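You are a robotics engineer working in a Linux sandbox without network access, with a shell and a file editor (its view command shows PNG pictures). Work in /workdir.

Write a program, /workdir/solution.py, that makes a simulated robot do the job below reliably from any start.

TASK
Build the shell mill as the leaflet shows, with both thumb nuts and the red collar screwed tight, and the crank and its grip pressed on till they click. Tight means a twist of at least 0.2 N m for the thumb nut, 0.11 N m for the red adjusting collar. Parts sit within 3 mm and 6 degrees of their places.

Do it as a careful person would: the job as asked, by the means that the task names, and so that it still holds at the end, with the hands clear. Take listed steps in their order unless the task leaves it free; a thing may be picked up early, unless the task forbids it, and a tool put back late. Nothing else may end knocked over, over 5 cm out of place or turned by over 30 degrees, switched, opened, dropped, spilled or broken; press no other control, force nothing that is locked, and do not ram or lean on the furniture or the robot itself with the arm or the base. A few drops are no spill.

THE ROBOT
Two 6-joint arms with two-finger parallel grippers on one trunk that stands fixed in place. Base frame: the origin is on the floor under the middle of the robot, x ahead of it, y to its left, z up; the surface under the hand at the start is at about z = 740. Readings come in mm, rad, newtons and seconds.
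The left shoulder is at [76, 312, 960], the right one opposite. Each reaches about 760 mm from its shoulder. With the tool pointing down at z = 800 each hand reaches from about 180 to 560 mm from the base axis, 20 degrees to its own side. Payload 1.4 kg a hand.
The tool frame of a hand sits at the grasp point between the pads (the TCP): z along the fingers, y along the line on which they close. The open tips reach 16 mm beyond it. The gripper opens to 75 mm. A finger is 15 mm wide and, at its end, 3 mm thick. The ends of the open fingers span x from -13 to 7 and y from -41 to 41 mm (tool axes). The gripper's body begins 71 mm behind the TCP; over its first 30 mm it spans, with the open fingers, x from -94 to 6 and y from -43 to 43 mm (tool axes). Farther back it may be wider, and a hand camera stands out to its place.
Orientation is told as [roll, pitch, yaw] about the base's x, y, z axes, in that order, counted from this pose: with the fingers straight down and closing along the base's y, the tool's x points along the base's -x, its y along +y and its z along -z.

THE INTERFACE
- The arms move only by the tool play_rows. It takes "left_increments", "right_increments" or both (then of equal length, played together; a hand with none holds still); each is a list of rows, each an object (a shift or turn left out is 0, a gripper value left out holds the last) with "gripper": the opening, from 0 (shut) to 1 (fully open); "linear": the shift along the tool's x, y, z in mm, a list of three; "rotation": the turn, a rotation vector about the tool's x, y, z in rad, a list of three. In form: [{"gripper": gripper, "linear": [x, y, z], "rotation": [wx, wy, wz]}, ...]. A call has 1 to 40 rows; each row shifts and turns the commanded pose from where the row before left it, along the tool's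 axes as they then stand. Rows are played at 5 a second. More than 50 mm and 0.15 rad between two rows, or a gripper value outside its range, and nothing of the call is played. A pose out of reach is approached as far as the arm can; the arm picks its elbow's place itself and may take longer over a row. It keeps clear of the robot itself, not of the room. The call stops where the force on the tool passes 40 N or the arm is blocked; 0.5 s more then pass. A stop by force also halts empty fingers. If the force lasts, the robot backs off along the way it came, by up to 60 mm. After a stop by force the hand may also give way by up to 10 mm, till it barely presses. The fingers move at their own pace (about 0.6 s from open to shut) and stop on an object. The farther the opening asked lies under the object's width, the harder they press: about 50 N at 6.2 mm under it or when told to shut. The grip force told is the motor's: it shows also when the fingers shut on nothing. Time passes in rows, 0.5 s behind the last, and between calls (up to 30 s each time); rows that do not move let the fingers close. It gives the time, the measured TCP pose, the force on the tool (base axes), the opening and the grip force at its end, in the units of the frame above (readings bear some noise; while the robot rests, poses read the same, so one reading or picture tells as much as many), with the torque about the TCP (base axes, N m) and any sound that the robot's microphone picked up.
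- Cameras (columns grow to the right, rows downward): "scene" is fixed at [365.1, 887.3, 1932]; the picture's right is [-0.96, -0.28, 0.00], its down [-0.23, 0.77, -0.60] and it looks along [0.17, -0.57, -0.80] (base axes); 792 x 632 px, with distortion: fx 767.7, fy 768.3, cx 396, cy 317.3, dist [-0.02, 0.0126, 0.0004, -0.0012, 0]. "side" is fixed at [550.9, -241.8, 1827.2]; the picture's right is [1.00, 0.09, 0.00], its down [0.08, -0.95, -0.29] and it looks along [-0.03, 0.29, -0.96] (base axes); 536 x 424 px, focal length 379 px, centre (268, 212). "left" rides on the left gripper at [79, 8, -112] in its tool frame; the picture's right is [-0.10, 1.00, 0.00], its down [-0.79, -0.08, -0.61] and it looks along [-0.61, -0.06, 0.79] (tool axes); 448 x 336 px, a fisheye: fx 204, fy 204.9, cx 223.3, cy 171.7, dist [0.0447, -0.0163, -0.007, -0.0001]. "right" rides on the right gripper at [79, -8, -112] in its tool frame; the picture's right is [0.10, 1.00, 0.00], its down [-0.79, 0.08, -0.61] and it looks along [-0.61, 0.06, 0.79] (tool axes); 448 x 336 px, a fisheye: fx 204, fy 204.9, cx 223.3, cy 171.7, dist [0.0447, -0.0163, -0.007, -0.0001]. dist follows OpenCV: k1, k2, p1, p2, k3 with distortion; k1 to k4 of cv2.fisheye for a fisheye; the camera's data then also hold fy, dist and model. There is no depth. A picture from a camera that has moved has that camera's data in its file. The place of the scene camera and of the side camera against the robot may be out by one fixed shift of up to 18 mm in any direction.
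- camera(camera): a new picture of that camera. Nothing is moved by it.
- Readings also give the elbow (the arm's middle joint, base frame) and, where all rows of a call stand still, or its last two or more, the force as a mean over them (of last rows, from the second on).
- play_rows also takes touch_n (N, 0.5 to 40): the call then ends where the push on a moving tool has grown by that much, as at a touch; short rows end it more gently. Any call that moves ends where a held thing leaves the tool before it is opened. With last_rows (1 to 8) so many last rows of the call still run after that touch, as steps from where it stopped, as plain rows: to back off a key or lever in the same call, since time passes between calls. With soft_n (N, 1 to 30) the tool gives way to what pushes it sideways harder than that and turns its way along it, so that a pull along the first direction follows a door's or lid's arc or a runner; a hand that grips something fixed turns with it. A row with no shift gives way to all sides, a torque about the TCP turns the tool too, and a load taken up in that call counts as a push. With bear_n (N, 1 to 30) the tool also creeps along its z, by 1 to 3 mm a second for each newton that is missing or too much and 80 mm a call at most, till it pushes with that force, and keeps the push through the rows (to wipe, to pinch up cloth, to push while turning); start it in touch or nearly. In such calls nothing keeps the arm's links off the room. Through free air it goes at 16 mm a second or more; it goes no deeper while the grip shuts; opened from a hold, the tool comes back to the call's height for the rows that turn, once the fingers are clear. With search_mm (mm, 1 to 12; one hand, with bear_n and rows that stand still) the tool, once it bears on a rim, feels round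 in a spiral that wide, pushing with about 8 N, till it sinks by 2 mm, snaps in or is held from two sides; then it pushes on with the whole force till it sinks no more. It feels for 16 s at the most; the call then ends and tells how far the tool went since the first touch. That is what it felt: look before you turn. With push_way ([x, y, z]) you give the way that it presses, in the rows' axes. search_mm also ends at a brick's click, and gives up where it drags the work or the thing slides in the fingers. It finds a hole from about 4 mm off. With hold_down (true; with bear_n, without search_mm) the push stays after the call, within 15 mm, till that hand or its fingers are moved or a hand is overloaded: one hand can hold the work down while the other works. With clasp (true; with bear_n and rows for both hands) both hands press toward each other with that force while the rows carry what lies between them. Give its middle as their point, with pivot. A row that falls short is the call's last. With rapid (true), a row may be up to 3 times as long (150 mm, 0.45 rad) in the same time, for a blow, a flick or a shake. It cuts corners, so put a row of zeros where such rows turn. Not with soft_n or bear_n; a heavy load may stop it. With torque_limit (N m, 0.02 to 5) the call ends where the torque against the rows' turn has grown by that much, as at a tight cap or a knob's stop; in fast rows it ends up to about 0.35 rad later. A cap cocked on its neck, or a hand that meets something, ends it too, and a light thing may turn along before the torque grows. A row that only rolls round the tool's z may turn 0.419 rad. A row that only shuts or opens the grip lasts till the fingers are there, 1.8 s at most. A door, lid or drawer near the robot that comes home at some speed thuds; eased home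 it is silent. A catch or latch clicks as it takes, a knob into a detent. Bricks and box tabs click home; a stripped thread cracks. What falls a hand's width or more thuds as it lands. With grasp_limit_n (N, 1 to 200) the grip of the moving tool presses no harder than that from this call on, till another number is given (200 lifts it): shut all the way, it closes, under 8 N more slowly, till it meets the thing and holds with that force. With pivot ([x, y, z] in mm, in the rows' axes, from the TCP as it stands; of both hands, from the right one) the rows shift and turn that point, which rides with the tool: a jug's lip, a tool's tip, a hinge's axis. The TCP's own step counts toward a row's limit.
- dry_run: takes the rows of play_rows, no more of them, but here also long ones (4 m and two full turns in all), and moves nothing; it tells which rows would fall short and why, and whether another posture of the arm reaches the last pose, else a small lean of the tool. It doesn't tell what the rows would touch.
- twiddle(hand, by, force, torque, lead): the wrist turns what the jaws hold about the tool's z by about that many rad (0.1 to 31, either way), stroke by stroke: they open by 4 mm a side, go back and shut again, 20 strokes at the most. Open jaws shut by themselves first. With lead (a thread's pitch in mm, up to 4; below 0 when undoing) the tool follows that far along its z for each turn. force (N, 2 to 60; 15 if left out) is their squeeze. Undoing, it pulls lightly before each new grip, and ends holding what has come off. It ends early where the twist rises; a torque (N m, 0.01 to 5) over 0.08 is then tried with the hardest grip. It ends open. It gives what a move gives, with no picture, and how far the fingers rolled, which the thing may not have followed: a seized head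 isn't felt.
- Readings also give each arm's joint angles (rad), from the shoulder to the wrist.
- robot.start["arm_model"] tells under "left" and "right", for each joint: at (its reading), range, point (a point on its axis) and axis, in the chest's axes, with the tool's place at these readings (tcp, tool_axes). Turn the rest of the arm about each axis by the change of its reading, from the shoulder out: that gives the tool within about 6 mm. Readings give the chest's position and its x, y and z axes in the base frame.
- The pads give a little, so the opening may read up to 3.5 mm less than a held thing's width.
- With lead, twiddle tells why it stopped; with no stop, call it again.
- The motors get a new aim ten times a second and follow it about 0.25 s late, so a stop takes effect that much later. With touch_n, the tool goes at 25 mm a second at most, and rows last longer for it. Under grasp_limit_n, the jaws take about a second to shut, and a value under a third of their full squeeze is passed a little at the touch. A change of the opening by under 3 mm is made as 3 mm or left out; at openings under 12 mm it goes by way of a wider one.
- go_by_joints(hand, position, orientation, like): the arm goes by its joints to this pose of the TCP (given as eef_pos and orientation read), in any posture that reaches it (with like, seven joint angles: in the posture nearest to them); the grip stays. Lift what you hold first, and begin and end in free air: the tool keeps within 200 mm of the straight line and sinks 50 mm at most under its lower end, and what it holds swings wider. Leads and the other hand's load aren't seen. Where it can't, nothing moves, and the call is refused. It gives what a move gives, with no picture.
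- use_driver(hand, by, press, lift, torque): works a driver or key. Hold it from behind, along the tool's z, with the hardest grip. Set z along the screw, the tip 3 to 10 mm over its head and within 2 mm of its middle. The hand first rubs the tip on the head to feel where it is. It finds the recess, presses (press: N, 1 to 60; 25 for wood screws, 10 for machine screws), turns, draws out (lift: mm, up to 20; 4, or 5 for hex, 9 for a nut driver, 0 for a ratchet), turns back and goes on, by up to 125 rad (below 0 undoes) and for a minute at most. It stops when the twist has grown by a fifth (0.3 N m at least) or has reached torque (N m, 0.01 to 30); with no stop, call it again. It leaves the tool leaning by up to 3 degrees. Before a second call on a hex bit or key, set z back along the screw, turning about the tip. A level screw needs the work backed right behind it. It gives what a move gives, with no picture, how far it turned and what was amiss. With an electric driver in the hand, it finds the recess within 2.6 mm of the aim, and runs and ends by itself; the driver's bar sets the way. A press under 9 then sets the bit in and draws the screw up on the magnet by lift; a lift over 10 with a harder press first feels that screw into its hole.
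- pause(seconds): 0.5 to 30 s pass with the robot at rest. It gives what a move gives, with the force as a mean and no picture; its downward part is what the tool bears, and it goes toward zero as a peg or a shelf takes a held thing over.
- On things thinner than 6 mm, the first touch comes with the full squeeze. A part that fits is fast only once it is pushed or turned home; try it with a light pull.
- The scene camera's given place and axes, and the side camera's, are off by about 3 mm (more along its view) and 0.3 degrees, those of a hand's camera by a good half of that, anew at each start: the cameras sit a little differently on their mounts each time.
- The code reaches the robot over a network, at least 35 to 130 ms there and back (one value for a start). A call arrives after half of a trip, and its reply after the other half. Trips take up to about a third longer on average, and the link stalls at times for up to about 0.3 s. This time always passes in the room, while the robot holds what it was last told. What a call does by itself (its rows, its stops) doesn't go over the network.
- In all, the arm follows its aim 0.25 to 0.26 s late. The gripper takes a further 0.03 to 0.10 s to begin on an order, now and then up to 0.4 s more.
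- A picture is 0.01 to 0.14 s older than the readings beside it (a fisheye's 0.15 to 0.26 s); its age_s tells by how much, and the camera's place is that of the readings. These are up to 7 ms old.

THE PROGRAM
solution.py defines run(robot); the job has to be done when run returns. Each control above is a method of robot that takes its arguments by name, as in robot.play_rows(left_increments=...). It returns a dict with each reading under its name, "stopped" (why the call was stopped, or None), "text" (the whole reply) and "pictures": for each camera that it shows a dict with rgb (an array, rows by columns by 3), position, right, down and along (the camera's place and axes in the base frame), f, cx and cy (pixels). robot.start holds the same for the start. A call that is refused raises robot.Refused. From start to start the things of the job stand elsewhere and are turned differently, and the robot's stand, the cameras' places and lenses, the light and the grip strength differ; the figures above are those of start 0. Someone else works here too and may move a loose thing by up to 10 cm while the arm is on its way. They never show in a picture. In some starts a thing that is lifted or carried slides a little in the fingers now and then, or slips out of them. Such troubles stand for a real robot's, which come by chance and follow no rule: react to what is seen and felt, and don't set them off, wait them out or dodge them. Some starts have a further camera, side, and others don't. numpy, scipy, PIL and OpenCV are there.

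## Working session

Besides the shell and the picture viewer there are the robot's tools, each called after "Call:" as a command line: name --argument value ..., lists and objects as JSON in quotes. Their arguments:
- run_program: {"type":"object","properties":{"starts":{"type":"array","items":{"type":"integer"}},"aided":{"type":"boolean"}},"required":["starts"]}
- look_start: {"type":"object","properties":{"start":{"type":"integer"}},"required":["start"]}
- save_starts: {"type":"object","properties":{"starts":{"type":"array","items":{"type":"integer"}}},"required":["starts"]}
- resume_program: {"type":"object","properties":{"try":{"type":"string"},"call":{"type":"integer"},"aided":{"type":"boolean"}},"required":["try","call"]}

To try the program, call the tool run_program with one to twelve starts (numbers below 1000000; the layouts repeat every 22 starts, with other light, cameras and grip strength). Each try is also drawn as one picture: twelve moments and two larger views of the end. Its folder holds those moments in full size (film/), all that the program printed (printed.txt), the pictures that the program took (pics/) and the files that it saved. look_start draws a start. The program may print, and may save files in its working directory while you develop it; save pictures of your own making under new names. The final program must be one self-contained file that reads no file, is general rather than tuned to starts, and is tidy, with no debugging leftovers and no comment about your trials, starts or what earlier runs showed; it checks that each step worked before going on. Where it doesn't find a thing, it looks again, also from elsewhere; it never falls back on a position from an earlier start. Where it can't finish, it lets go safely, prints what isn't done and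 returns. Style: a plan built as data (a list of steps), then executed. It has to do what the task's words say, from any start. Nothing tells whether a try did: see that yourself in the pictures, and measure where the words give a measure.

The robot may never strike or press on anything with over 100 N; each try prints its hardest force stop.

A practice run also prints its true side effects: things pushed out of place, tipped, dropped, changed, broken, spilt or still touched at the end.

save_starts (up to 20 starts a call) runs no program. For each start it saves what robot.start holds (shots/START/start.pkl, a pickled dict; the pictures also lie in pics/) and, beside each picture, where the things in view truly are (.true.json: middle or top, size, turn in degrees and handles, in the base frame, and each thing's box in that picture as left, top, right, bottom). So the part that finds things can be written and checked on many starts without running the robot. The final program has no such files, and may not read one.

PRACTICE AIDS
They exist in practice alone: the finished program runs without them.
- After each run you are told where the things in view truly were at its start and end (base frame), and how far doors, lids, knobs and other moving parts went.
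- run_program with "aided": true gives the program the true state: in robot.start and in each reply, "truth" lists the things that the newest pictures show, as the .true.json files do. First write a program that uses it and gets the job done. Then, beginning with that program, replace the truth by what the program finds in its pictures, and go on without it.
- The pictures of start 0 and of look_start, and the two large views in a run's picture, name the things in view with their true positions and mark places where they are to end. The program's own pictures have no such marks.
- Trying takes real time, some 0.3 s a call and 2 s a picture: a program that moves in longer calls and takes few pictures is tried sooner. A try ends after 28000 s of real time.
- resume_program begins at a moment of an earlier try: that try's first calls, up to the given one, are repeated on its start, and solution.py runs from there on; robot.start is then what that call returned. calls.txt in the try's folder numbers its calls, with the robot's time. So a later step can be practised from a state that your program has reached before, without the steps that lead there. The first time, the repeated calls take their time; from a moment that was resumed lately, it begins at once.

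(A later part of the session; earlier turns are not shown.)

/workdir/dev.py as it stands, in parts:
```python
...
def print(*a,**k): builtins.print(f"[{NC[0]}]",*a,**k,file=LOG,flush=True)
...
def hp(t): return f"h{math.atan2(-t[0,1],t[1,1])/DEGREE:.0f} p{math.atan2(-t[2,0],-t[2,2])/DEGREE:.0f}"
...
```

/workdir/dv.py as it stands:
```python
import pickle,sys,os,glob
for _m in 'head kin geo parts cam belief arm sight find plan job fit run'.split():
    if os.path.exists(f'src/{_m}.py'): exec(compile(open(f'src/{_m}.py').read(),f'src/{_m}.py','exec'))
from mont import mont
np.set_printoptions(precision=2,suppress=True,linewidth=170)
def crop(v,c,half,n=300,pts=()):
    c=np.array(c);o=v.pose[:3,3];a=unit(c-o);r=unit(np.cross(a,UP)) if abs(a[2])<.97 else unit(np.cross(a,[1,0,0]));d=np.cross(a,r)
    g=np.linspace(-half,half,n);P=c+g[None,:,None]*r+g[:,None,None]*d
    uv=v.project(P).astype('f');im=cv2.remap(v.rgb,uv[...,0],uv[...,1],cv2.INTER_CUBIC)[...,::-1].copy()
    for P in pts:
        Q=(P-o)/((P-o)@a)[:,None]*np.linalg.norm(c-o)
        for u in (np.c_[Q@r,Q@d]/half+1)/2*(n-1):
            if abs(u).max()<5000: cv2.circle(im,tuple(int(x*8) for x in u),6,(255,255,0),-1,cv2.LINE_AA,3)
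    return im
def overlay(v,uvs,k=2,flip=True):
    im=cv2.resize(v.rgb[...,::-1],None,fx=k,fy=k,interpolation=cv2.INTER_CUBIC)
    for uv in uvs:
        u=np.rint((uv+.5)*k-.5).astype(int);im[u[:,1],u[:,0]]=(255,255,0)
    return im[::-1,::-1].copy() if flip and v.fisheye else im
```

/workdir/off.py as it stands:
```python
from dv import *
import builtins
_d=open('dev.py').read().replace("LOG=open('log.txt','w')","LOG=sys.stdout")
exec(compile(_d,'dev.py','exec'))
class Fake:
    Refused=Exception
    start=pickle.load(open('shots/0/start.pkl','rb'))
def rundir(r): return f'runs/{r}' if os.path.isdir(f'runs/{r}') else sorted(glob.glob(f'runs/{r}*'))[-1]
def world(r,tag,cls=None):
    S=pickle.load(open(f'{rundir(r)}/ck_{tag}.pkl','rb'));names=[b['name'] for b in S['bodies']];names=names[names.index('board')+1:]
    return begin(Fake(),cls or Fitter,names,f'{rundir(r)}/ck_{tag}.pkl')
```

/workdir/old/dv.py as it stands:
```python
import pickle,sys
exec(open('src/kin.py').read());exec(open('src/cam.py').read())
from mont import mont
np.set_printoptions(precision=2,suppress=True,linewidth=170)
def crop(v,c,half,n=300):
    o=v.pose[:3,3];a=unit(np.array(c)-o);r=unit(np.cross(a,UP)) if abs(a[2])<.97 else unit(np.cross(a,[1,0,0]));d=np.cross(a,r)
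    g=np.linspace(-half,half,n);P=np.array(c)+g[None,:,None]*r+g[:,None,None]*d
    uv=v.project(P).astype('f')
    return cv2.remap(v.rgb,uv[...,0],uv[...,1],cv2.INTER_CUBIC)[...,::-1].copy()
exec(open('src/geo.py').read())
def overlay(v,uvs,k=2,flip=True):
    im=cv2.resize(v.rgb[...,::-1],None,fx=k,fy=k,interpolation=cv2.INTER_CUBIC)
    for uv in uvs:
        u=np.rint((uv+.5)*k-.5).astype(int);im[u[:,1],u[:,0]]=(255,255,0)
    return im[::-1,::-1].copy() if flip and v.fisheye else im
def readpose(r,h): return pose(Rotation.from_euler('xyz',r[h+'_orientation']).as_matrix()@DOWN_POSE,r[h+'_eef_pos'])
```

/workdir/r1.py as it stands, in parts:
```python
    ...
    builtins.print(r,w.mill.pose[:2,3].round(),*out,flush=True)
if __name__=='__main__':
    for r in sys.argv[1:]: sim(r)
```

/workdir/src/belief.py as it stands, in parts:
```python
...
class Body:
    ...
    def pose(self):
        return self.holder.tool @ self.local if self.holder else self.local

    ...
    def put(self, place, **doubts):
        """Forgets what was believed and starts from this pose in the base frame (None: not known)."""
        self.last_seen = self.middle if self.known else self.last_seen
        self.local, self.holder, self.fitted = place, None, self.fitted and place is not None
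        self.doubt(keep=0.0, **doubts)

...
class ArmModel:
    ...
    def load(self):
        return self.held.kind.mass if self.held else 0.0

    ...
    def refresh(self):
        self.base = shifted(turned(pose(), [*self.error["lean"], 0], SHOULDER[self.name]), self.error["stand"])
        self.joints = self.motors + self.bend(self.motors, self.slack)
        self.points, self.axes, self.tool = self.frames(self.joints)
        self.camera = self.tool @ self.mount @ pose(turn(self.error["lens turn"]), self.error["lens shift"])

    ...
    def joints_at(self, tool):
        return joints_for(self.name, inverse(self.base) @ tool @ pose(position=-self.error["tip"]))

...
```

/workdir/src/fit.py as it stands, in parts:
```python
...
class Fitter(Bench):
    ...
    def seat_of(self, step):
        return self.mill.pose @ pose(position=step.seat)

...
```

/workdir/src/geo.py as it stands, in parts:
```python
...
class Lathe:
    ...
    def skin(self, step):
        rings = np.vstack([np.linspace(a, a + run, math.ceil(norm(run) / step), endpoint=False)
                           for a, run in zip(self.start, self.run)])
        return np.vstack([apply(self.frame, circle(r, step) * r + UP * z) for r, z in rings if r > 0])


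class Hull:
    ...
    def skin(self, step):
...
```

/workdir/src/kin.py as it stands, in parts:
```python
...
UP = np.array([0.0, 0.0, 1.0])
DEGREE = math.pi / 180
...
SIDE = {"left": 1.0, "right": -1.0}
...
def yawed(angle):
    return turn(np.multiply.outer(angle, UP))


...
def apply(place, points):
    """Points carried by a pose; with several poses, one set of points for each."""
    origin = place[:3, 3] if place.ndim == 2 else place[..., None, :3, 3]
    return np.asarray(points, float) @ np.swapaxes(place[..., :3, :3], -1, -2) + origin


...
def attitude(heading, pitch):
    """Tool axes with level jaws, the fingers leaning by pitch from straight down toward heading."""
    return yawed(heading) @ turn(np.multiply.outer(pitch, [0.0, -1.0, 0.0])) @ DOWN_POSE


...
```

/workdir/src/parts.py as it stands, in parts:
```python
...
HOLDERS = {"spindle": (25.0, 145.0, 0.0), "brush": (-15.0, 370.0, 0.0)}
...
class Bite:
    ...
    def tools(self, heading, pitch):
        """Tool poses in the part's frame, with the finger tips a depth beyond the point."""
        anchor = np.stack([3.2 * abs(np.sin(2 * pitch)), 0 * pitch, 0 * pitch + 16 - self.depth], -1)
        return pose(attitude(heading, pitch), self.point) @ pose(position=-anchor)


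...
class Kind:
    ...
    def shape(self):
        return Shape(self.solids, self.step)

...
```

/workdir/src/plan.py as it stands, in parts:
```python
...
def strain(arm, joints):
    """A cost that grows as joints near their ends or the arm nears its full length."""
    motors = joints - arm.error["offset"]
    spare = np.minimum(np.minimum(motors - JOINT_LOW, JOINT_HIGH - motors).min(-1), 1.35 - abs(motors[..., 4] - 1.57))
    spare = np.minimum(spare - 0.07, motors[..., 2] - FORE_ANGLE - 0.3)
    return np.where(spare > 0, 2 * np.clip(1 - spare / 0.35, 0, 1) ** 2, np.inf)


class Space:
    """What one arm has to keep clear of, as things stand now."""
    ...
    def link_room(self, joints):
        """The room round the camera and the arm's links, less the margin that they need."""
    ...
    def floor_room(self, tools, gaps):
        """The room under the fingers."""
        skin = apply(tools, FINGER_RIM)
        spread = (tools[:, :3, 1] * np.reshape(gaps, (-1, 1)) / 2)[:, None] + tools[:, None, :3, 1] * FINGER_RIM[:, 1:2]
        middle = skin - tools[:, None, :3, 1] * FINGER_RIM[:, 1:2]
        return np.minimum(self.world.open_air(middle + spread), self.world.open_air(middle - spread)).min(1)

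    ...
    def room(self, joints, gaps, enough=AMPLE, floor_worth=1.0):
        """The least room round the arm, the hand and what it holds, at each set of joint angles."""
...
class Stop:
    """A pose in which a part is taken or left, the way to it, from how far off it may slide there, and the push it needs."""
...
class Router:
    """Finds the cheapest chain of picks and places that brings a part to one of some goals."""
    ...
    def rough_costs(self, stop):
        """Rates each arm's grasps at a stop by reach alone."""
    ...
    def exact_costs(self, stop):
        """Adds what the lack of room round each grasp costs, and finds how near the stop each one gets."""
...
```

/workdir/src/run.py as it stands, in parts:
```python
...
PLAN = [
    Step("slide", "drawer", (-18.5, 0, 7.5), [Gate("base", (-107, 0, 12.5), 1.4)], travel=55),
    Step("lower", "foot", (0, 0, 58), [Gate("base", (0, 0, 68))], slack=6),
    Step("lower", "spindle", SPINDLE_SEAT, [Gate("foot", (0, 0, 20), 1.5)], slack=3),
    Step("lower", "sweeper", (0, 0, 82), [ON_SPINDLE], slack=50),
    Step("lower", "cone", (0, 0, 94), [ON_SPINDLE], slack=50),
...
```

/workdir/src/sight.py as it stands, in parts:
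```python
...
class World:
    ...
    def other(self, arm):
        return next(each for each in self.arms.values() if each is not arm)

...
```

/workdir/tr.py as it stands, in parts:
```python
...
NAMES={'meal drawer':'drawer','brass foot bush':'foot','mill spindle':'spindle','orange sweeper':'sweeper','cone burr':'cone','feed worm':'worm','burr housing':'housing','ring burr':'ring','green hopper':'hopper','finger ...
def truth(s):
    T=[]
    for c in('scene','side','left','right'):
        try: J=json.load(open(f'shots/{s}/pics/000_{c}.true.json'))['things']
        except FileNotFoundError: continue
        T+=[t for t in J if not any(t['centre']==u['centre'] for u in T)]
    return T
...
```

```bash
cd /workdir && cat > r2.py <<'E'
from off import *
def why(r,part,upto=True):
    w=world(r,'0');w.parts['drawer'].put(w.seat_of(PLAN[0]))
    for s in PLAN[1:]:
        if s.part==part: break
        if upto: w.parts[s.part].put(w.seat_of(s))
    b=w.parts[part];R=Router(w,b);st=Stop(b.pose,UP*32.);R.rough_costs(st);c0=R.costs[st].copy();R.exact_costs(st)
    print(r,part,b.middle,'axis',b.pose[:3,2],b.pose[:3,1],'stand',[a.error['stand'] for a in w.arms.values()],'rough',np.isfinite(c0).sum(1),'exact',np.isfinite(R.costs[st]).sum(1))
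    for k,sp in enumerate(R.spaces):
        for i in np.argsort(c0[k])[:min(np.isfinite(c0[k]).sum(),int(sys.argv[1]))]:
            t=b.pose@R.grasps.tools[i];j=sp.arm.joints_at(t)[None];g=R.grasps.widths[i]+14
            print('  ',sp.arm.name,hp(t),'roll %.2f'%t[2,1],R.grasps.widths[i],'c %.1f %.1f'%(c0[k,i],R.costs[st][k,i]),'link',sp.link_room(j),'floor',sp.floor_room(t[None],g),'room',sp.room(j,g),j[0])
for a in sys.argv[2:]: why(*a.split(','))
E
python3 r2.py 12 027_start3,foot 028_start12,sweeper 028_start1,top 028_start1,top, "027_start2,left nut,"
```

```text
[84] 027_start3 foot [685.14 -57.7  749.99] axis [-0.  0.  1.] [ 0.17 -0.98  0.  ] stand [array([-2.17,  2.36,  0.18]), array([13.24, -3.41, -2.44])] rough [27 77] exact [0 0]
[84]    left h-30 p90 roll 0.00 22.0 c 0.0 inf link [-102.76] floor [-6.75] room [-102.76] [ 0.52  1.56  0.98 -0.96  1.57  0.01]
[84]    left h-30 p80 roll 0.00 22.0 c 0.0 inf link [-78.1] floor [3.57] room [-78.1] [ 0.52  1.46  1.   -0.7   1.57  0.01]
[84]    left h-30 p70 roll 0.00 22.0 c 0.0 inf link [-51.82] floor [9.77] room [-51.82] [ 0.52  1.43  0.88 -0.37  1.57  0.01]
[84]    left h-20 p80 roll 0.00 22.0 c 0.0 inf link [-78.1] floor [3.57] room [-78.1] [ 0.57  1.47  0.97 -0.68  1.79  0.05]
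[84]    left h-40 p80 roll 0.00 22.0 c 0.0 inf link [-78.1] floor [3.56] room [-78.1] [ 0.47  1.47  0.97 -0.68  1.35 -0.03]
[84]    left h-20 p90 roll 0.00 22.0 c 0.0 inf link [-102.77] floor [-6.75] room [-102.77] [ 0.58  1.57  0.95 -0.94  1.8   0.01]
[84]    left h-40 p90 roll 0.00 22.0 c 0.0 inf link [-102.76] floor [-6.75] room [-102.76] [ 0.47  1.58  0.95 -0.94  1.34  0.01]
[84]    left h-20 p70 roll 0.00 22.0 c 0.0 inf link [-51.83] floor [9.77] room [-51.83] [ 0.57  1.44  0.84 -0.34  1.77  0.08]
[84]    left h-40 p70 roll 0.00 22.0 c 0.1 inf link [-51.82] floor [9.76] room [-51.82] [ 0.48  1.44  0.84 -0.35  1.36 -0.07]
[84]    left h-10 p80 roll -0.00 22.0 c 0.1 inf link [-78.11] floor [6.34] room [-78.11] [ 0.62  1.52  0.86 -0.6   2.01  0.09]
[84]    left h-50 p80 roll 0.00 22.0 c 0.1 inf link [-78.09] floor [3.56] room [-78.09] [ 0.42  1.52  0.86 -0.6   1.13 -0.08]
[84]    left h-30 p100 roll 0.00 22.0 c 0.1 inf link [-122.72] floor [-19.72] room [-122.72] [ 0.52  1.72  0.84 -1.15  1.57  0.01]
[84]    right h20 p50 roll -0.00 22.0 c 0.0 inf link [-13.48] floor [9.81] room [-13.48] [0.39 1.22 1.01 0.05 1.6  0.03]
[84]    right h20 p55 roll -0.00 22.0 c 0.0 inf link [-17.23] floor [9.86] room [-19.51] [ 0.39  1.17  1.17 -0.15  1.6   0.03]
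[84]    right h20 p60 roll -0.00 22.0 c 0.0 inf link [-17.86] floor [9.88] room [-25.35] [ 0.39  1.15  1.28 -0.33  1.6   0.02]
[84]    right h20 p65 roll -0.00 22.0 c 0.0 inf link [-31.37] floor [9.84] room [-31.37] [ 0.39  1.15  1.37 -0.51  1.61  0.02]
[84]    right h20 p70 roll -0.00 22.0 c 0.0 inf link [-44.82] floor [9.76] room [-44.82] [ 0.39  1.17  1.44 -0.68  1.61  0.02]
[84]    right h20 p80 roll -0.00 22.0 c 0.0 inf link [-71.09] floor [3.56] room [-71.09] [ 0.39  1.24  1.51 -0.99  1.61  0.01]
[84]    right h30 p50 roll -0.00 22.0 c 0.0 inf link [3.7] floor [9.8] room [-13.97] [ 0.35  1.22  1.    0.07  1.44 -0.11]
[84]    right h30 p55 roll -0.00 22.0 c 0.0 inf link [-4.4] floor [9.86] room [-20.09] [ 0.35  1.18  1.15 -0.13  1.43 -0.1 ]
[84]    right h30 p60 roll -0.00 22.0 c 0.0 inf link [-17.85] floor [9.88] room [-25.21] [ 0.35  1.16  1.27 -0.32  1.42 -0.09]
[84]    right h30 p65 roll -0.00 22.0 c 0.0 inf link [-31.36] floor [9.84] room [-31.36] [ 0.34  1.16  1.36 -0.49  1.41 -0.07]
[84]    right h30 p70 roll -0.00 22.0 c 0.0 inf link [-44.81] floor [9.76] room [-44.81] [ 0.34  1.18  1.43 -0.66  1.4  -0.06]
[84]    right h30 p80 roll -0.00 22.0 c 0.0 inf link [-71.08] floor [3.56] room [-71.08] [ 0.33  1.25  1.49 -0.98  1.38 -0.03]
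[52] 028_start12 sweeper [ 664.7  -187.71  747.98] axis [ 1.   -0.07  0.05] [ 0.09  0.94 -0.33] stand [array([ 7.08, -6.73,  0.13]), array([ 1.43, -8.9 ,  0.2 ])] rough [0 6] exact [0 0]
[52]    right h-5 p73 roll -0.33 44.0 c 1.1 inf link [-56.12] floor [-7.62] room [-56.12] [ 0.35  1.18  1.57 -0.85  2.09 -0.18]
[52]    right h-5 p53 roll -0.33 44.0 c 1.1 inf link [-5.55] floor [-7.67] room [-7.67] [ 0.35  1.16  1.23 -0.08  2.11  0.02]
[52]    right h-5 p63 roll -0.33 44.0 c 1.1 inf link [-30.87] floor [-7.55] room [-30.87] [ 0.35  1.14  1.44 -0.48  2.11 -0.08]
[52]    right h-5 p43 roll -0.33 44.0 c 1.1 inf link [10.97] floor [-7.92] room [-7.92] [0.33 1.28 0.87 0.36 2.09 0.12]
[52]    right h-5 p83 roll -0.33 44.0 c 1.1 inf link [-80.49] floor [-16.03] room [-80.49] [ 0.35  1.27  1.61 -1.18  2.05 -0.27]
[52]    right h-5 p93 roll -0.33 44.0 c 4.2 inf link [-103.09] floor [-29.05] room [-103.09] [ 0.34  1.4   1.58 -1.45  1.98 -0.35]
[58] 028_start1 top [623.2   77.82 751.51] axis [-0. -0.  1.] [-0.17  0.98  0.  ] stand [array([-17.14,   1.89,   0.27]), array([-3.1 ,  3.63, -1.37])] rough [110  65] exact [0 0]
[58]    left h-20 p40 roll 0.00 24.0 c 0.0 inf link [-27.93] floor [13.] room [-27.93] [0.37 1.17 1.02 0.28 1.58 0.02]
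[58]    left h-20 p45 roll 0.00 24.0 c 0.0 inf link [-38.61] floor [13.11] room [-38.61] [0.37 1.11 1.19 0.08 1.58 0.02]
[58]    left h-20 p50 roll 0.00 24.0 c 0.0 inf link [-37.58] floor [13.2] room [-37.58] [ 0.37  1.07  1.33 -0.11  1.58  0.02]
[58]    left h-20 p55 roll 0.00 24.0 c 0.0 inf link [-41.97] floor [13.26] room [-41.97] [ 0.37  1.05  1.45 -0.29  1.59  0.02]
[58]    left h-20 p60 roll 0.00 24.0 c 0.0 inf link [-41.91] floor [13.27] room [-41.91] [ 0.37  1.04  1.54 -0.47  1.59  0.02]
[58]    left h-20 p65 roll 0.00 24.0 c 0.0 inf link [-43.85] floor [13.24] room [-43.85] [ 0.37  1.06  1.62 -0.64  1.59  0.02]
[58]    left h-20 p70 roll 0.00 24.0 c 0.0 inf link [-48.37] floor [13.16] room [-48.37] [ 0.37  1.08  1.67 -0.81  1.59  0.01]
[58]    left h-20 p80 roll 0.00 24.0 c 0.0 inf link [-74.65] floor [6.95] room [-74.65] [ 0.38  1.17  1.72 -1.13  1.6   0.01]
[58]    left h-30 p40 roll 0.00 24.0 c 0.0 inf link [-22.99] floor [13.] room [-22.99] [ 0.35  1.18  1.    0.3   1.45 -0.13]
[58]    left h-30 p45 roll 0.00 24.0 c 0.0 inf link [-34.46] floor [13.11] room [-34.46] [ 0.34  1.11  1.18  0.09  1.44 -0.13]
[58]    left h-30 p50 roll 0.00 24.0 c 0.0 inf link [-43.24] floor [13.2] room [-43.24] [ 0.34  1.07  1.32 -0.1   1.42 -0.12]
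[58]    left h-10 p40 roll 0.00 24.0 c 0.0 inf link [-29.2] floor [13.] room [-29.2] [0.39 1.18 0.99 0.3  1.71 0.17]
[58]    right h30 p55 roll 0.00 24.0 c 0.0 inf link [-23.42] floor [13.27] room [-23.42] [ 0.6   1.25  0.98 -0.04  1.63  0.05]
[58]    right h30 p60 roll 0.00 24.0 c 0.0 inf link [-22.09] floor [13.29] room [-23.64] [ 0.6   1.22  1.12 -0.24  1.64  0.04]
[58]    right h30 p65 roll 0.00 24.0 c 0.0 inf link [-28.07] floor [13.25] room [-28.07] [ 0.6   1.21  1.23 -0.42  1.64  0.04]
[58]    right h30 p70 roll 0.00 24.0 c 0.0 inf link [-41.51] floor [13.18] room [-41.51] [ 0.6   1.21  1.3  -0.59  1.64  0.03]
[58]    right h30 p80 roll 0.00 24.0 c 0.0 inf link [-67.78] floor [6.97] room [-67.78] [ 0.61  1.28  1.38 -0.91  1.65  0.02]
[58]    right h40 p55 roll 0.00 24.0 c 0.0 inf link [-3.37] floor [13.28] room [-17.03] [ 0.56  1.25  0.97 -0.03  1.46 -0.08]
[58]    right h40 p60 roll 0.00 24.0 c 0.0 inf link [-14.57] floor [13.29] room [-23.06] [ 0.56  1.22  1.12 -0.23  1.45 -0.07]
[58]    right h40 p65 roll 0.00 24.0 c 0.0 inf link [-28.08] floor [13.26] room [-28.08] [ 0.56  1.21  1.22 -0.41  1.44 -0.06]
[58]    right h40 p70 roll 0.00 24.0 c 0.0 inf link [-41.52] floor [13.18] room [-41.52] [ 0.55  1.22  1.3  -0.59  1.43 -0.05]
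[58]    right h40 p80 roll 0.00 24.0 c 0.0 inf link [-67.8] floor [6.96] room [-67.8] [ 0.55  1.28  1.38 -0.9   1.42 -0.02]
[58]    right h20 p55 roll 0.00 24.0 c 0.0 inf link [-41.62] floor [13.27] room [-41.62] [0.63 1.27 0.93 0.01 1.8  0.17]
[58]    right h20 p60 roll 0.00 24.0 c 0.0 inf link [-39.95] floor [13.28] room [-39.95] [ 0.64  1.23  1.08 -0.19  1.82  0.15]
[58] 028_start1 top [623.2   77.82 751.51] axis [-0. -0.  1.] [-0.17  0.98  0.  ] stand [array([-17.14,   1.89,   0.27]), array([-3.1 ,  3.63, -1.37])] rough [110  65] exact [0 0]
[58]    left h-20 p40 roll 0.00 24.0 c 0.0 inf link [-18.02] floor [13.] room [-18.02] [0.37 1.17 1.02 0.28 1.58 0.02]
[58]    left h-20 p45 roll 0.00 24.0 c 0.0 inf link [-18.84] floor [13.11] room [-18.84] [0.37 1.11 1.19 0.08 1.58 0.02]
[58]    left h-20 p50 roll 0.00 24.0 c 0.0 inf link [-17.8] floor [13.2] room [-17.8] [ 0.37  1.07  1.33 -0.11  1.58  0.02]
[58]    left h-20 p55 roll 0.00 24.0 c 0.0 inf link [-16.97] floor [13.26] room [-18.2] [ 0.37  1.05  1.45 -0.29  1.59  0.02]
[58]    left h-20 p60 roll 0.00 24.0 c 0.0 inf link [-21.42] floor [13.27] room [-23.27] [ 0.37  1.04  1.54 -0.47  1.59  0.02]
[58]    left h-20 p65 roll 0.00 24.0 c 0.0 inf link [-34.92] floor [13.24] room [-34.92] [ 0.37  1.06  1.62 -0.64  1.59  0.02]
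[58]    left h-20 p70 roll 0.00 24.0 c 0.0 inf link [-48.37] floor [13.16] room [-48.37] [ 0.37  1.08  1.67 -0.81  1.59  0.01]
[58]    left h-20 p80 roll 0.00 24.0 c 0.0 inf link [-74.65] floor [6.95] room [-74.65] [ 0.38  1.17  1.72 -1.13  1.6   0.01]
[58]    left h-30 p40 roll 0.00 24.0 c 0.0 inf link [-19.03] floor [13.] room [-19.03] [ 0.35  1.18  1.    0.3   1.45 -0.13]
[58]    left h-30 p45 roll 0.00 24.0 c 0.0 inf link [-15.36] floor [13.11] room [-15.36] [ 0.34  1.11  1.18  0.09  1.44 -0.13]
[58]    left h-30 p50 roll 0.00 24.0 c 0.0 inf link [-21.44] floor [13.2] room [-21.44] [ 0.34  1.07  1.32 -0.1   1.42 -0.12]
[58]    left h-10 p40 roll 0.00 24.0 c 0.0 inf link [-17.92] floor [13.] room [-17.92] [0.39 1.18 0.99 0.3  1.71 0.17]
[58]    right h30 p55 roll 0.00 24.0 c 0.0 inf link [-17.29] floor [13.27] room [-18.74] [ 0.6   1.25  0.98 -0.04  1.63  0.05]
[58]    right h30 p60 roll 0.00 24.0 c 0.0 inf link [-17.54] floor [13.29] room [-23.64] [ 0.6   1.22  1.12 -0.24  1.64  0.04]
[58]    right h30 p65 roll 0.00 24.0 c 0.0 inf link [-28.07] floor [13.25] room [-28.07] [ 0.6   1.21  1.23 -0.42  1.64  0.04]
[58]    right h30 p70 roll 0.00 24.0 c 0.0 inf link [-41.51] floor [13.18] room [-41.51] [ 0.6   1.21  1.3  -0.59  1.64  0.03]
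[58]    right h30 p80 roll 0.00 24.0 c 0.0 inf link [-67.78] floor [6.97] room [-67.78] [ 0.61  1.28  1.38 -0.91  1.65  0.02]
[58]    right h40 p55 roll 0.00 24.0 c 0.0 inf link [-1.12] floor [13.28] room [-17.03] [ 0.56  1.25  0.97 -0.03  1.46 -0.08]
[58]    right h40 p60 roll 0.00 24.0 c 0.0 inf link [-14.57] floor [13.29] room [-23.06] [ 0.56  1.22  1.12 -0.23  1.45 -0.07]
[58]    right h40 p65 roll 0.00 24.0 c 0.0 inf link [-28.08] floor [13.26] room [-28.08] [ 0.56  1.21  1.22 -0.41  1.44 -0.06]
[58]    right h40 p70 roll 0.00 24.0 c 0.0 inf link [-41.52] floor [13.18] room [-41.52] [ 0.55  1.22  1.3  -0.59  1.43 -0.05]
[58]    right h40 p80 roll 0.00 24.0 c 0.0 inf link [-67.8] floor [6.96] room [-67.8] [ 0.55  1.28  1.38 -0.9   1.42 -0.02]
[58]    right h20 p55 roll 0.00 24.0 c 0.0 inf link [-34.96] floor [13.27] room [-34.96] [0.63 1.27 0.93 0.01 1.8  0.17]
[58]    right h20 p60 roll 0.00 24.0 c 0.0 inf link [-39.95] floor [13.28] room [-39.95] [ 0.64  1.23  1.08 -0.19  1.82  0.15]
[91] 027_start2 left nut [669.66 -50.03 747.06] axis [-0.  0.  1.] [-0.99 -0.14  0.  ] stand [array([-5.  , 12.09, -3.7 ]), array([-21.39,  11.45,  -1.17])] rough [34 67] exact [0 0]
[91]    left h-32 p90 roll -0.00 27.6 c 0.0 inf link [-109.46] floor [-13.46] room [-109.46] [ 0.53  1.53  1.07 -1.02  1.54  0.01]
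[91]    left h-32 p70 roll -0.00 27.6 c 0.0 inf link [-58.52] floor [3.03] room [-58.52] [ 0.53  1.38  0.98 -0.43  1.54 -0.  ]
[91]    left h-32 p80 roll -0.00 27.6 c 0.0 inf link [-84.8] floor [-3.14] room [-84.8] [ 0.53  1.42  1.09 -0.76  1.54  0.  ]
[91]    left h-32 p65 roll -0.00 27.6 c 0.0 inf link [-45.07] floor [3.11] room [-45.07] [ 0.53  1.39  0.88 -0.25  1.54 -0.01]
[91]    left h-22 p70 roll -0.00 27.6 c 0.0 inf link [-58.51] floor [3.03] room [-58.51] [ 0.57  1.39  0.96 -0.41  1.75  0.07]
[91]    left h-22 p80 roll -0.00 27.6 c 0.0 inf link [-84.79] floor [-3.14] room [-84.79] [ 0.58  1.43  1.07 -0.74  1.76  0.04]
[91]    left h-22 p90 roll -0.00 27.6 c 0.0 inf link [-109.46] floor [-13.46] room [-109.46] [ 0.58  1.54  1.05 -1.    1.77  0.01]
[91]    left h-42 p70 roll -0.00 27.6 c 0.0 inf link [-51.52] floor [3.03] room [-51.52] [ 0.48  1.4   0.94 -0.4   1.33 -0.08]
[91]    left h-42 p80 roll -0.00 27.6 c 0.0 inf link [-84.8] floor [-3.15] room [-84.8] [ 0.48  1.44  1.05 -0.73  1.32 -0.04]
[91]    left h-42 p90 roll -0.00 27.6 c 0.0 inf link [-109.47] floor [-13.46] room [-109.47] [ 0.47  1.55  1.03 -0.99  1.31  0.01]
[91]    left h-22 p65 roll -0.00 27.6 c 0.0 inf link [-45.07] floor [3.1] room [-45.07] [ 0.57  1.4   0.85 -0.23  1.74  0.09]
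[91]    left h-12 p80 roll -0.00 27.6 c 0.1 inf link [-84.79] floor [-3.14] room [-84.79] [ 0.63  1.47  0.98 -0.67  1.98  0.09]
[91]    right h18 p55 roll -0.00 27.6 c 0.0 inf link [-34.71] floor [3.12] room [-34.71] [ 0.37  1.26  1.01 -0.08  1.62  0.04]
[91]    right h18 p60 roll -0.00 27.6 c 0.0 inf link [-43.19] floor [3.14] room [-43.19] [ 0.37  1.24  1.15 -0.27  1.62  0.03]
[91]    right h18 p65 roll -0.00 27.6 c 0.0 inf link [-45.04] floor [3.1] room [-45.04] [ 0.37  1.23  1.25 -0.45  1.62  0.03]
[91]    right h18 p70 roll -0.00 27.6 c 0.0 inf link [-58.49] floor [3.02] room [-58.49] [ 0.38  1.24  1.32 -0.62  1.63  0.03]
[91]    right h18 p80 roll -0.00 27.6 c 0.0 inf link [-84.77] floor [-3.15] room [-84.77] [ 0.38  1.31  1.39 -0.94  1.63  0.02]
[91]    right h28 p55 roll -0.00 27.6 c 0.0 inf link [-29.83] floor [3.13] room [-29.83] [ 0.34  1.27  1.   -0.07  1.44 -0.08]
[91]    right h28 p60 roll -0.00 27.6 c 0.0 inf link [-35.19] floor [3.14] room [-35.19] [ 0.33  1.24  1.14 -0.26  1.43 -0.07]
[91]    right h28 p65 roll -0.00 27.6 c 0.0 inf link [-45.03] floor [3.1] room [-45.03] [ 0.33  1.23  1.24 -0.44  1.43 -0.06]
[91]    right h28 p70 roll -0.00 27.6 c 0.0 inf link [-58.48] floor [3.02] room [-58.48] [ 0.33  1.24  1.31 -0.61  1.42 -0.05]
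[91]    right h28 p80 roll -0.00 27.6 c 0.0 inf link [-84.76] floor [-3.15] room [-84.76] [ 0.32  1.31  1.38 -0.93  1.41 -0.03]
[91]    right h8 p55 roll -0.00 27.6 c 0.0 inf link [-19.43] floor [3.12] room [-21.45] [ 0.41  1.28  0.97 -0.04  1.79  0.16]
[91]    right h8 p60 roll -0.00 27.6 c 0.0 inf link [-31.54] floor [3.14] room [-31.54] [ 0.41  1.25  1.11 -0.23  1.81  0.14]
```

```bash
cd /workdir && cat > a7.py <<'E'
from tr import *
for s in range(22):
    T=truth(s)+ (truth(s+22) if s<18 else []);sp=[t for t in T if t['name']=='mill spindle']
    m=np.array(sp[0]['centre'])-[25,145,73]
    print(s,m[:2].astype(int),' '.join(dict.fromkeys(f"{NAMES.get(t['name'],t['name'])}({t['centre'][0]-m[0]:.0f},{t['centre'][1]-m[1]:.0f})t{t['tilt']} r{min(np.hypot(t['centre'][0]-60,t['centre'][1]-y) for y in(300,-300)):.0f}" for t in truth(s) if t['centre'][0]-m[0]>70 or t['tilt']>25)), '|',' '.join(f"{NAMES.get(t['name'],t['name'])}({t['centre'][0]-m[0]:.0f},{t['centre'][1]-m[1]:.0f})t{t['tilt']}" for t in (truth(s+22) if s<18 else []) if t['centre'][0]-m[0]>100 or t['tilt']>60))
E
python3 a7.py; python3 - <<'E'
import pickle,glob,numpy as np
for f in sorted(glob.glob('/workdir/runs/02[78]*/ck_0.pkl')):
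    S=pickle.load(open(f,'rb'));m=[b for b in S['bodies'] if b['name']=='base'][0]['local'];print(f[14:26],[(m[:3,3]-a['values'][30:33]).round() for a in S['arms'].values()])
E
```

```text
0 [555  50]  | 
1 [505 100] worm(118,-252)t90 r582 housing(81,301)t0 r536 top(123,-24)t0 r611 | worm(118,-252)t90 top(123,-24)t0
2 [555 -50] drawer(71,-164)t0 r572 hopper(101,-365)t14 r607 nut(122,-11)t0 r662 | hopper(101,-365)t14 nut(122,-11)t0
3 [555   0] foot(126,-45)t0 r671 | foot(126,-45)t0
4 [555  50] drawer(76,-203)t0 r590 hopper(101,-368)t14 r596 top(73,158)t0 r575 | hopper(101,-368)t14
5 [555 -50] hopper(74,-388)t0 r585 | 
6 [555 -50] top(97,130)t0 r632 | 
7 [ 555 -100] worm(-265,-126)t90 r242 | worm(-265,-126)t90
8 [505  50] top(98,-51)t0 r620 nut(95,158)t18 r548 | 
9 [505 -50] cone(-242,205)t27 r249 nut(116,-75)t0 r588 | nut(116,-75)t0
10 [505  50] sweeper(84,-185)t0 r554 nut(127,-5)t0 r626 nut(-243,-31)t45 r346 | nut(127,-5)t0
11 [ 505 -100] foot(96,133)t0 r603 cone(-243,199)t26 r285 nut(-243,-34)t46 r261 | 
12 [555   0] sweeper(102,-174)t90 r610 hopper(73,-362)t0 r571 | sweeper(102,-174)t90
13 [555   0] drawer(75,-186)t0 r581 foot(96,142)t0 r612 | 
14 [505 -50] foot(97,132)t0 r584 nut(141,-55)t0 r618 | nut(141,-55)t0
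15 [555 -50] sweeper(97,-251)t16 r592 | 
16 [505 -50] nut(-249,60)t90 r350 | nut(-249,60)t90
17 [ 555 -100] nut(-244,190)t39 r327 | 
18 [555   0] foot(-254,152)t77 r283 top(113,3)t0 r677 | 
19 [555   0]  | 
20 [505  50] top(80,158)t0 r533 | 
21 [555  50] foot(100,-3)t0 r647 collar(-241,247)t28 r254 | 
027_start0/c [array([583.,  51., 749.]), array([544.,  51., 749.])]
027_start1/c [array([516., 100., 749.]), array([502.,  98., 750.])]
027_start16/ [array([494., -52., 755.]), array([498., -47., 750.])]
027_start2/c [array([552., -52., 753.]), array([568., -51., 750.])]
027_start20/ [array([507.,  44., 752.]), array([517.,  50., 748.])]
027_start3/c [array([563., -12., 749.]), array([547.,  -7., 751.])]
028_start0/c [array([585.,  53., 749.]), array([543.,  53., 751.])]
028_start1/c [array([516., 100., 749.]), array([502.,  98., 750.])]
028_start12/ [array([555.,  -6., 749.]), array([561.,  -4., 749.])]
028_start4/c [array([546.,  50., 753.]), array([553.,  54., 750.])]
028_start5/c [array([553., -51., 751.]), array([562., -47., 747.])]
028_start7/c [array([ 560., -102.,  752.]), array([ 561., -100.,  746.])]
```

```bash
cd /workdir && cat > r3.py <<'E'
from off import *
w=world('028_start0','0');M=w.mill.pose.copy()
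for n,b in w.parts.items():
    if n not in HOLDERS: b.put(None)
def setmill(x,y):
    for a in w.arms.values(): a.error['stand'][:]=M[:3,3]-[x,y,749];a.refresh()
CASES=[(1,'top',123,-24,505,100),(2,'left nut',122,-11,555,-50),(3,'foot',126,-45,555,0),(8,'top',98,-51,505,50),(9,'left nut',116,-75,505,-50),(10,'left nut',127,-5,505,50),(14,'left nut',141,-55,505,-50),(18,'top',113,3,555,0),(21,'foot',100,-3,555,50),(6,'top',97,130,555,-50)]
w.leaflet=([0,1],[260,260])
if __name__=='__main__':
 H,P,R=(g.ravel()*DEGREE for g in np.meshgrid(np.arange(-180,180,10),np.arange(5,86,5),np.arange(-180,180,10)))
 for L,n,x,y,mx,my in CASES:
  b=w.parts[n];b.put(M@pose(position=(x,y,-9)));bite=b.kind.bites[0]
  for dx in (0,30):
    setmill(mx+dx,my);out=[]
    tools=pose(attitude(H,P)@yawed(R),apply(b.pose,bite.point))@pose(position=(0,0,-11))
    for a in w.arms.values():
        sp=Space(w,a,[b],[w.other(a).home]);j=a.joints_at(tools);ok=np.flatnonzero(np.isfinite(strain(a,j)))
        if not len(ok): continue
        ok=ok[sp.link_room(j[ok])>0]
        if not len(ok): continue
        room=np.concatenate([sp.room(j[k],bite.width+10,10.,np.nan) for k in np.array_split(ok,len(ok)//50+1)])
        good=ok[room>2]
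        if len(good):
            i=good[abs(tools[good,2,1]).argmin()];out.append(f"{a.name} n{len(good)} tilt{np.degrees(np.arcsin(tools[i,2,1])):.0f} h{H[i]/DEGREE:.0f} p{P[i]/DEGREE:.0f} r{R[i]/DEGREE:.0f} floor{sp.floor_room(tools[[i]],bite.width+10)[0]:.0f}")
        else: i=ok[room.argmax()];out.append(f"{a.name} none {room.max():.0f} h{H[i]/DEGREE:.0f} p{P[i]/DEGREE:.0f} r{R[i]/DEGREE:.0f}")
    builtins.print(L,n,dx,*out,sep=' | ')
  b.put(None)
E
time python3 r3.py
```

```text
1 | top | 0 | left n11 tilt8 h-80 p50 r10 floor9 | right n11 tilt23 h40 p50 r30 floor5
1 | top | 30 | left none -6 h-50 p40 r-90 | right none 0 h50 p60 r60
2 | left nut | 0 | right none -5 h50 p50 r110
2 | left nut | 30 | right none -25 h70 p75 r-80
3 | foot | 0 | right n18 tilt14 h30 p45 r20 floor4
3 | foot | 30 | right none 0 h40 p50 r120
8 | top | 0 | left none -3 h-70 p45 r-90 | right n122 tilt6 h80 p35 r170 floor1
8 | top | 30 | left none -16 h-60 p40 r30 | right n45 tilt21 h70 p45 r150 floor-13
9 | left nut | 0 | right n405 tilt0 h10 p25 r0 floor2
9 | left nut | 30 | right n216 tilt6 h70 p40 r170 floor-11
10 | left nut | 0 | left n3 tilt-34 h-50 p35 r-80 floor-7 | right n1 tilt45 h60 p55 r60 floor-10
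10 | left nut | 30 | left none -7 h-70 p50 r20 | right none -9 h50 p50 r120
14 | left nut | 0 | right n245 tilt0 h20 p35 r0 floor1
14 | left nut | 30 | right n82 tilt0 h20 p40 r0 floor1
18 | top | 0 | left none -13 h-50 p50 r-10 | right none -14 h60 p55 r130
18 | top | 30
21 | foot | 0 | left none -11 h-60 p50 r-30 | right none -19 h60 p50 r140
21 | foot | 30
6 | top | 0 | left n158 tilt0 h-70 p50 r0 floor2 | right none -23 h-20 p75 r80
6 | top | 30 | left n90 tilt-34 h-30 p40 r-60 floor-1
real	0m5.323s
user	0m5.432s
sys	0m0.111s
```

```bash
cd /workdir && cat > r4.py <<'E'
from r3 import *
H,P,R=(g.ravel()*DEGREE for g in np.meshgrid(np.arange(-100,100,5),np.arange(25,86,2.5),np.arange(-180,180,10)))
for L,n,x,y,mx,my in CASES:
  b=w.parts[n];b.put(M@pose(position=(x,y,-9)));bite=b.kind.bites[0];top=b.shape.skin[:,2].max()
  for dx in (0,30):
    setmill(mx+dx,my);out=[]
    for a in w.arms.values():
        tools=pose(attitude(H,P)@yawed(R),apply(b.pose,(0,-SIDE[a.name]*(bite.width/2+8),top-4)))@pose(position=(0,0,-16))
        sp=Space(w,a,[],[w.other(a).home]);j=a.joints_at(tools);ok=np.flatnonzero(np.isfinite(strain(a,j)))
        if not len(ok): continue
        ok=ok[sp.link_room(j[ok])>0]
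        if not len(ok): continue
        room=np.concatenate([sp.room(j[k],0,10.,np.nan) for k in np.array_split(ok,len(ok)//50+1)])
        i=ok[room.argmax()];out.append(f"{a.name} n{(room>1).sum()} {room.max():.0f} h{H[i]/DEGREE:.0f} p{P[i]/DEGREE:.0f} r{R[i]/DEGREE:.0f}")
    builtins.print(L,n,dx,*out,sep=' | ')
  b.put(None)
E
time python3 r4.py; python3 - <<'E'
import cv2,numpy as np
ims=[cv2.resize(cv2.imread(f'/workdir/shots/{s}/pics/000_scene.png')[130:560,150:600],None,fx=1.3,fy=1.3) for s in (2,18,21)]
cv2.imwrite('/workdir/v/a.jpg',np.hstack(ims))
E
```

```text
1 | top | 0 | left n15 3 h-35 p30 r-50 | right n0 0 h50 p55 r40
1 | top | 30 | left n0 -2 h-60 p50 r-100 | right n0 -11 h55 p58 r130
2 | left nut | 0 | right n0 -9 h50 p50 r100
2 | left nut | 30
3 | foot | 0 | right n3 2 h40 p50 r30
3 | foot | 30 | right n0 -8 h45 p52 r130
8 | top | 0 | left n0 -1 h-75 p52 r-100 | right n16 2 h50 p38 r40
8 | top | 30 | left n0 -16 h15 p52 r150 | right n0 0 h60 p50 r60
9 | left nut | 0 | right n146 5 h15 p25 r0
9 | left nut | 30 | right n48 4 h30 p32 r20
10 | left nut | 0 | left n0 0 h-50 p38 r-80 | right n0 -1 h55 p50 r100
10 | left nut | 30 | left n0 -7 h-50 p42 r-100 | right n0 -13 h55 p52 r130
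14 | left nut | 0 | right n91 4 h30 p35 r10
14 | left nut | 30 | right n24 3 h30 p40 r10
18 | top | 0 | left n0 -24 h-30 p42 r60 | right n0 -23 h35 p42 r-60
18 | top | 30
21 | foot | 0 | left n0 -16 h-35 p38 r30
21 | foot | 30 | left n0 -24 h-30 p42 r50
6 | top | 0 | left n14 3 h-45 p40 r-50 | right n0 -14 h-15 p78 r90
6 | top | 30 | left n0 0 h-45 p48 r-70 | right n0 -18 h-5 p75 r80
real	0m16.856s
user	0m17.986s
sys	0m0.185s
```

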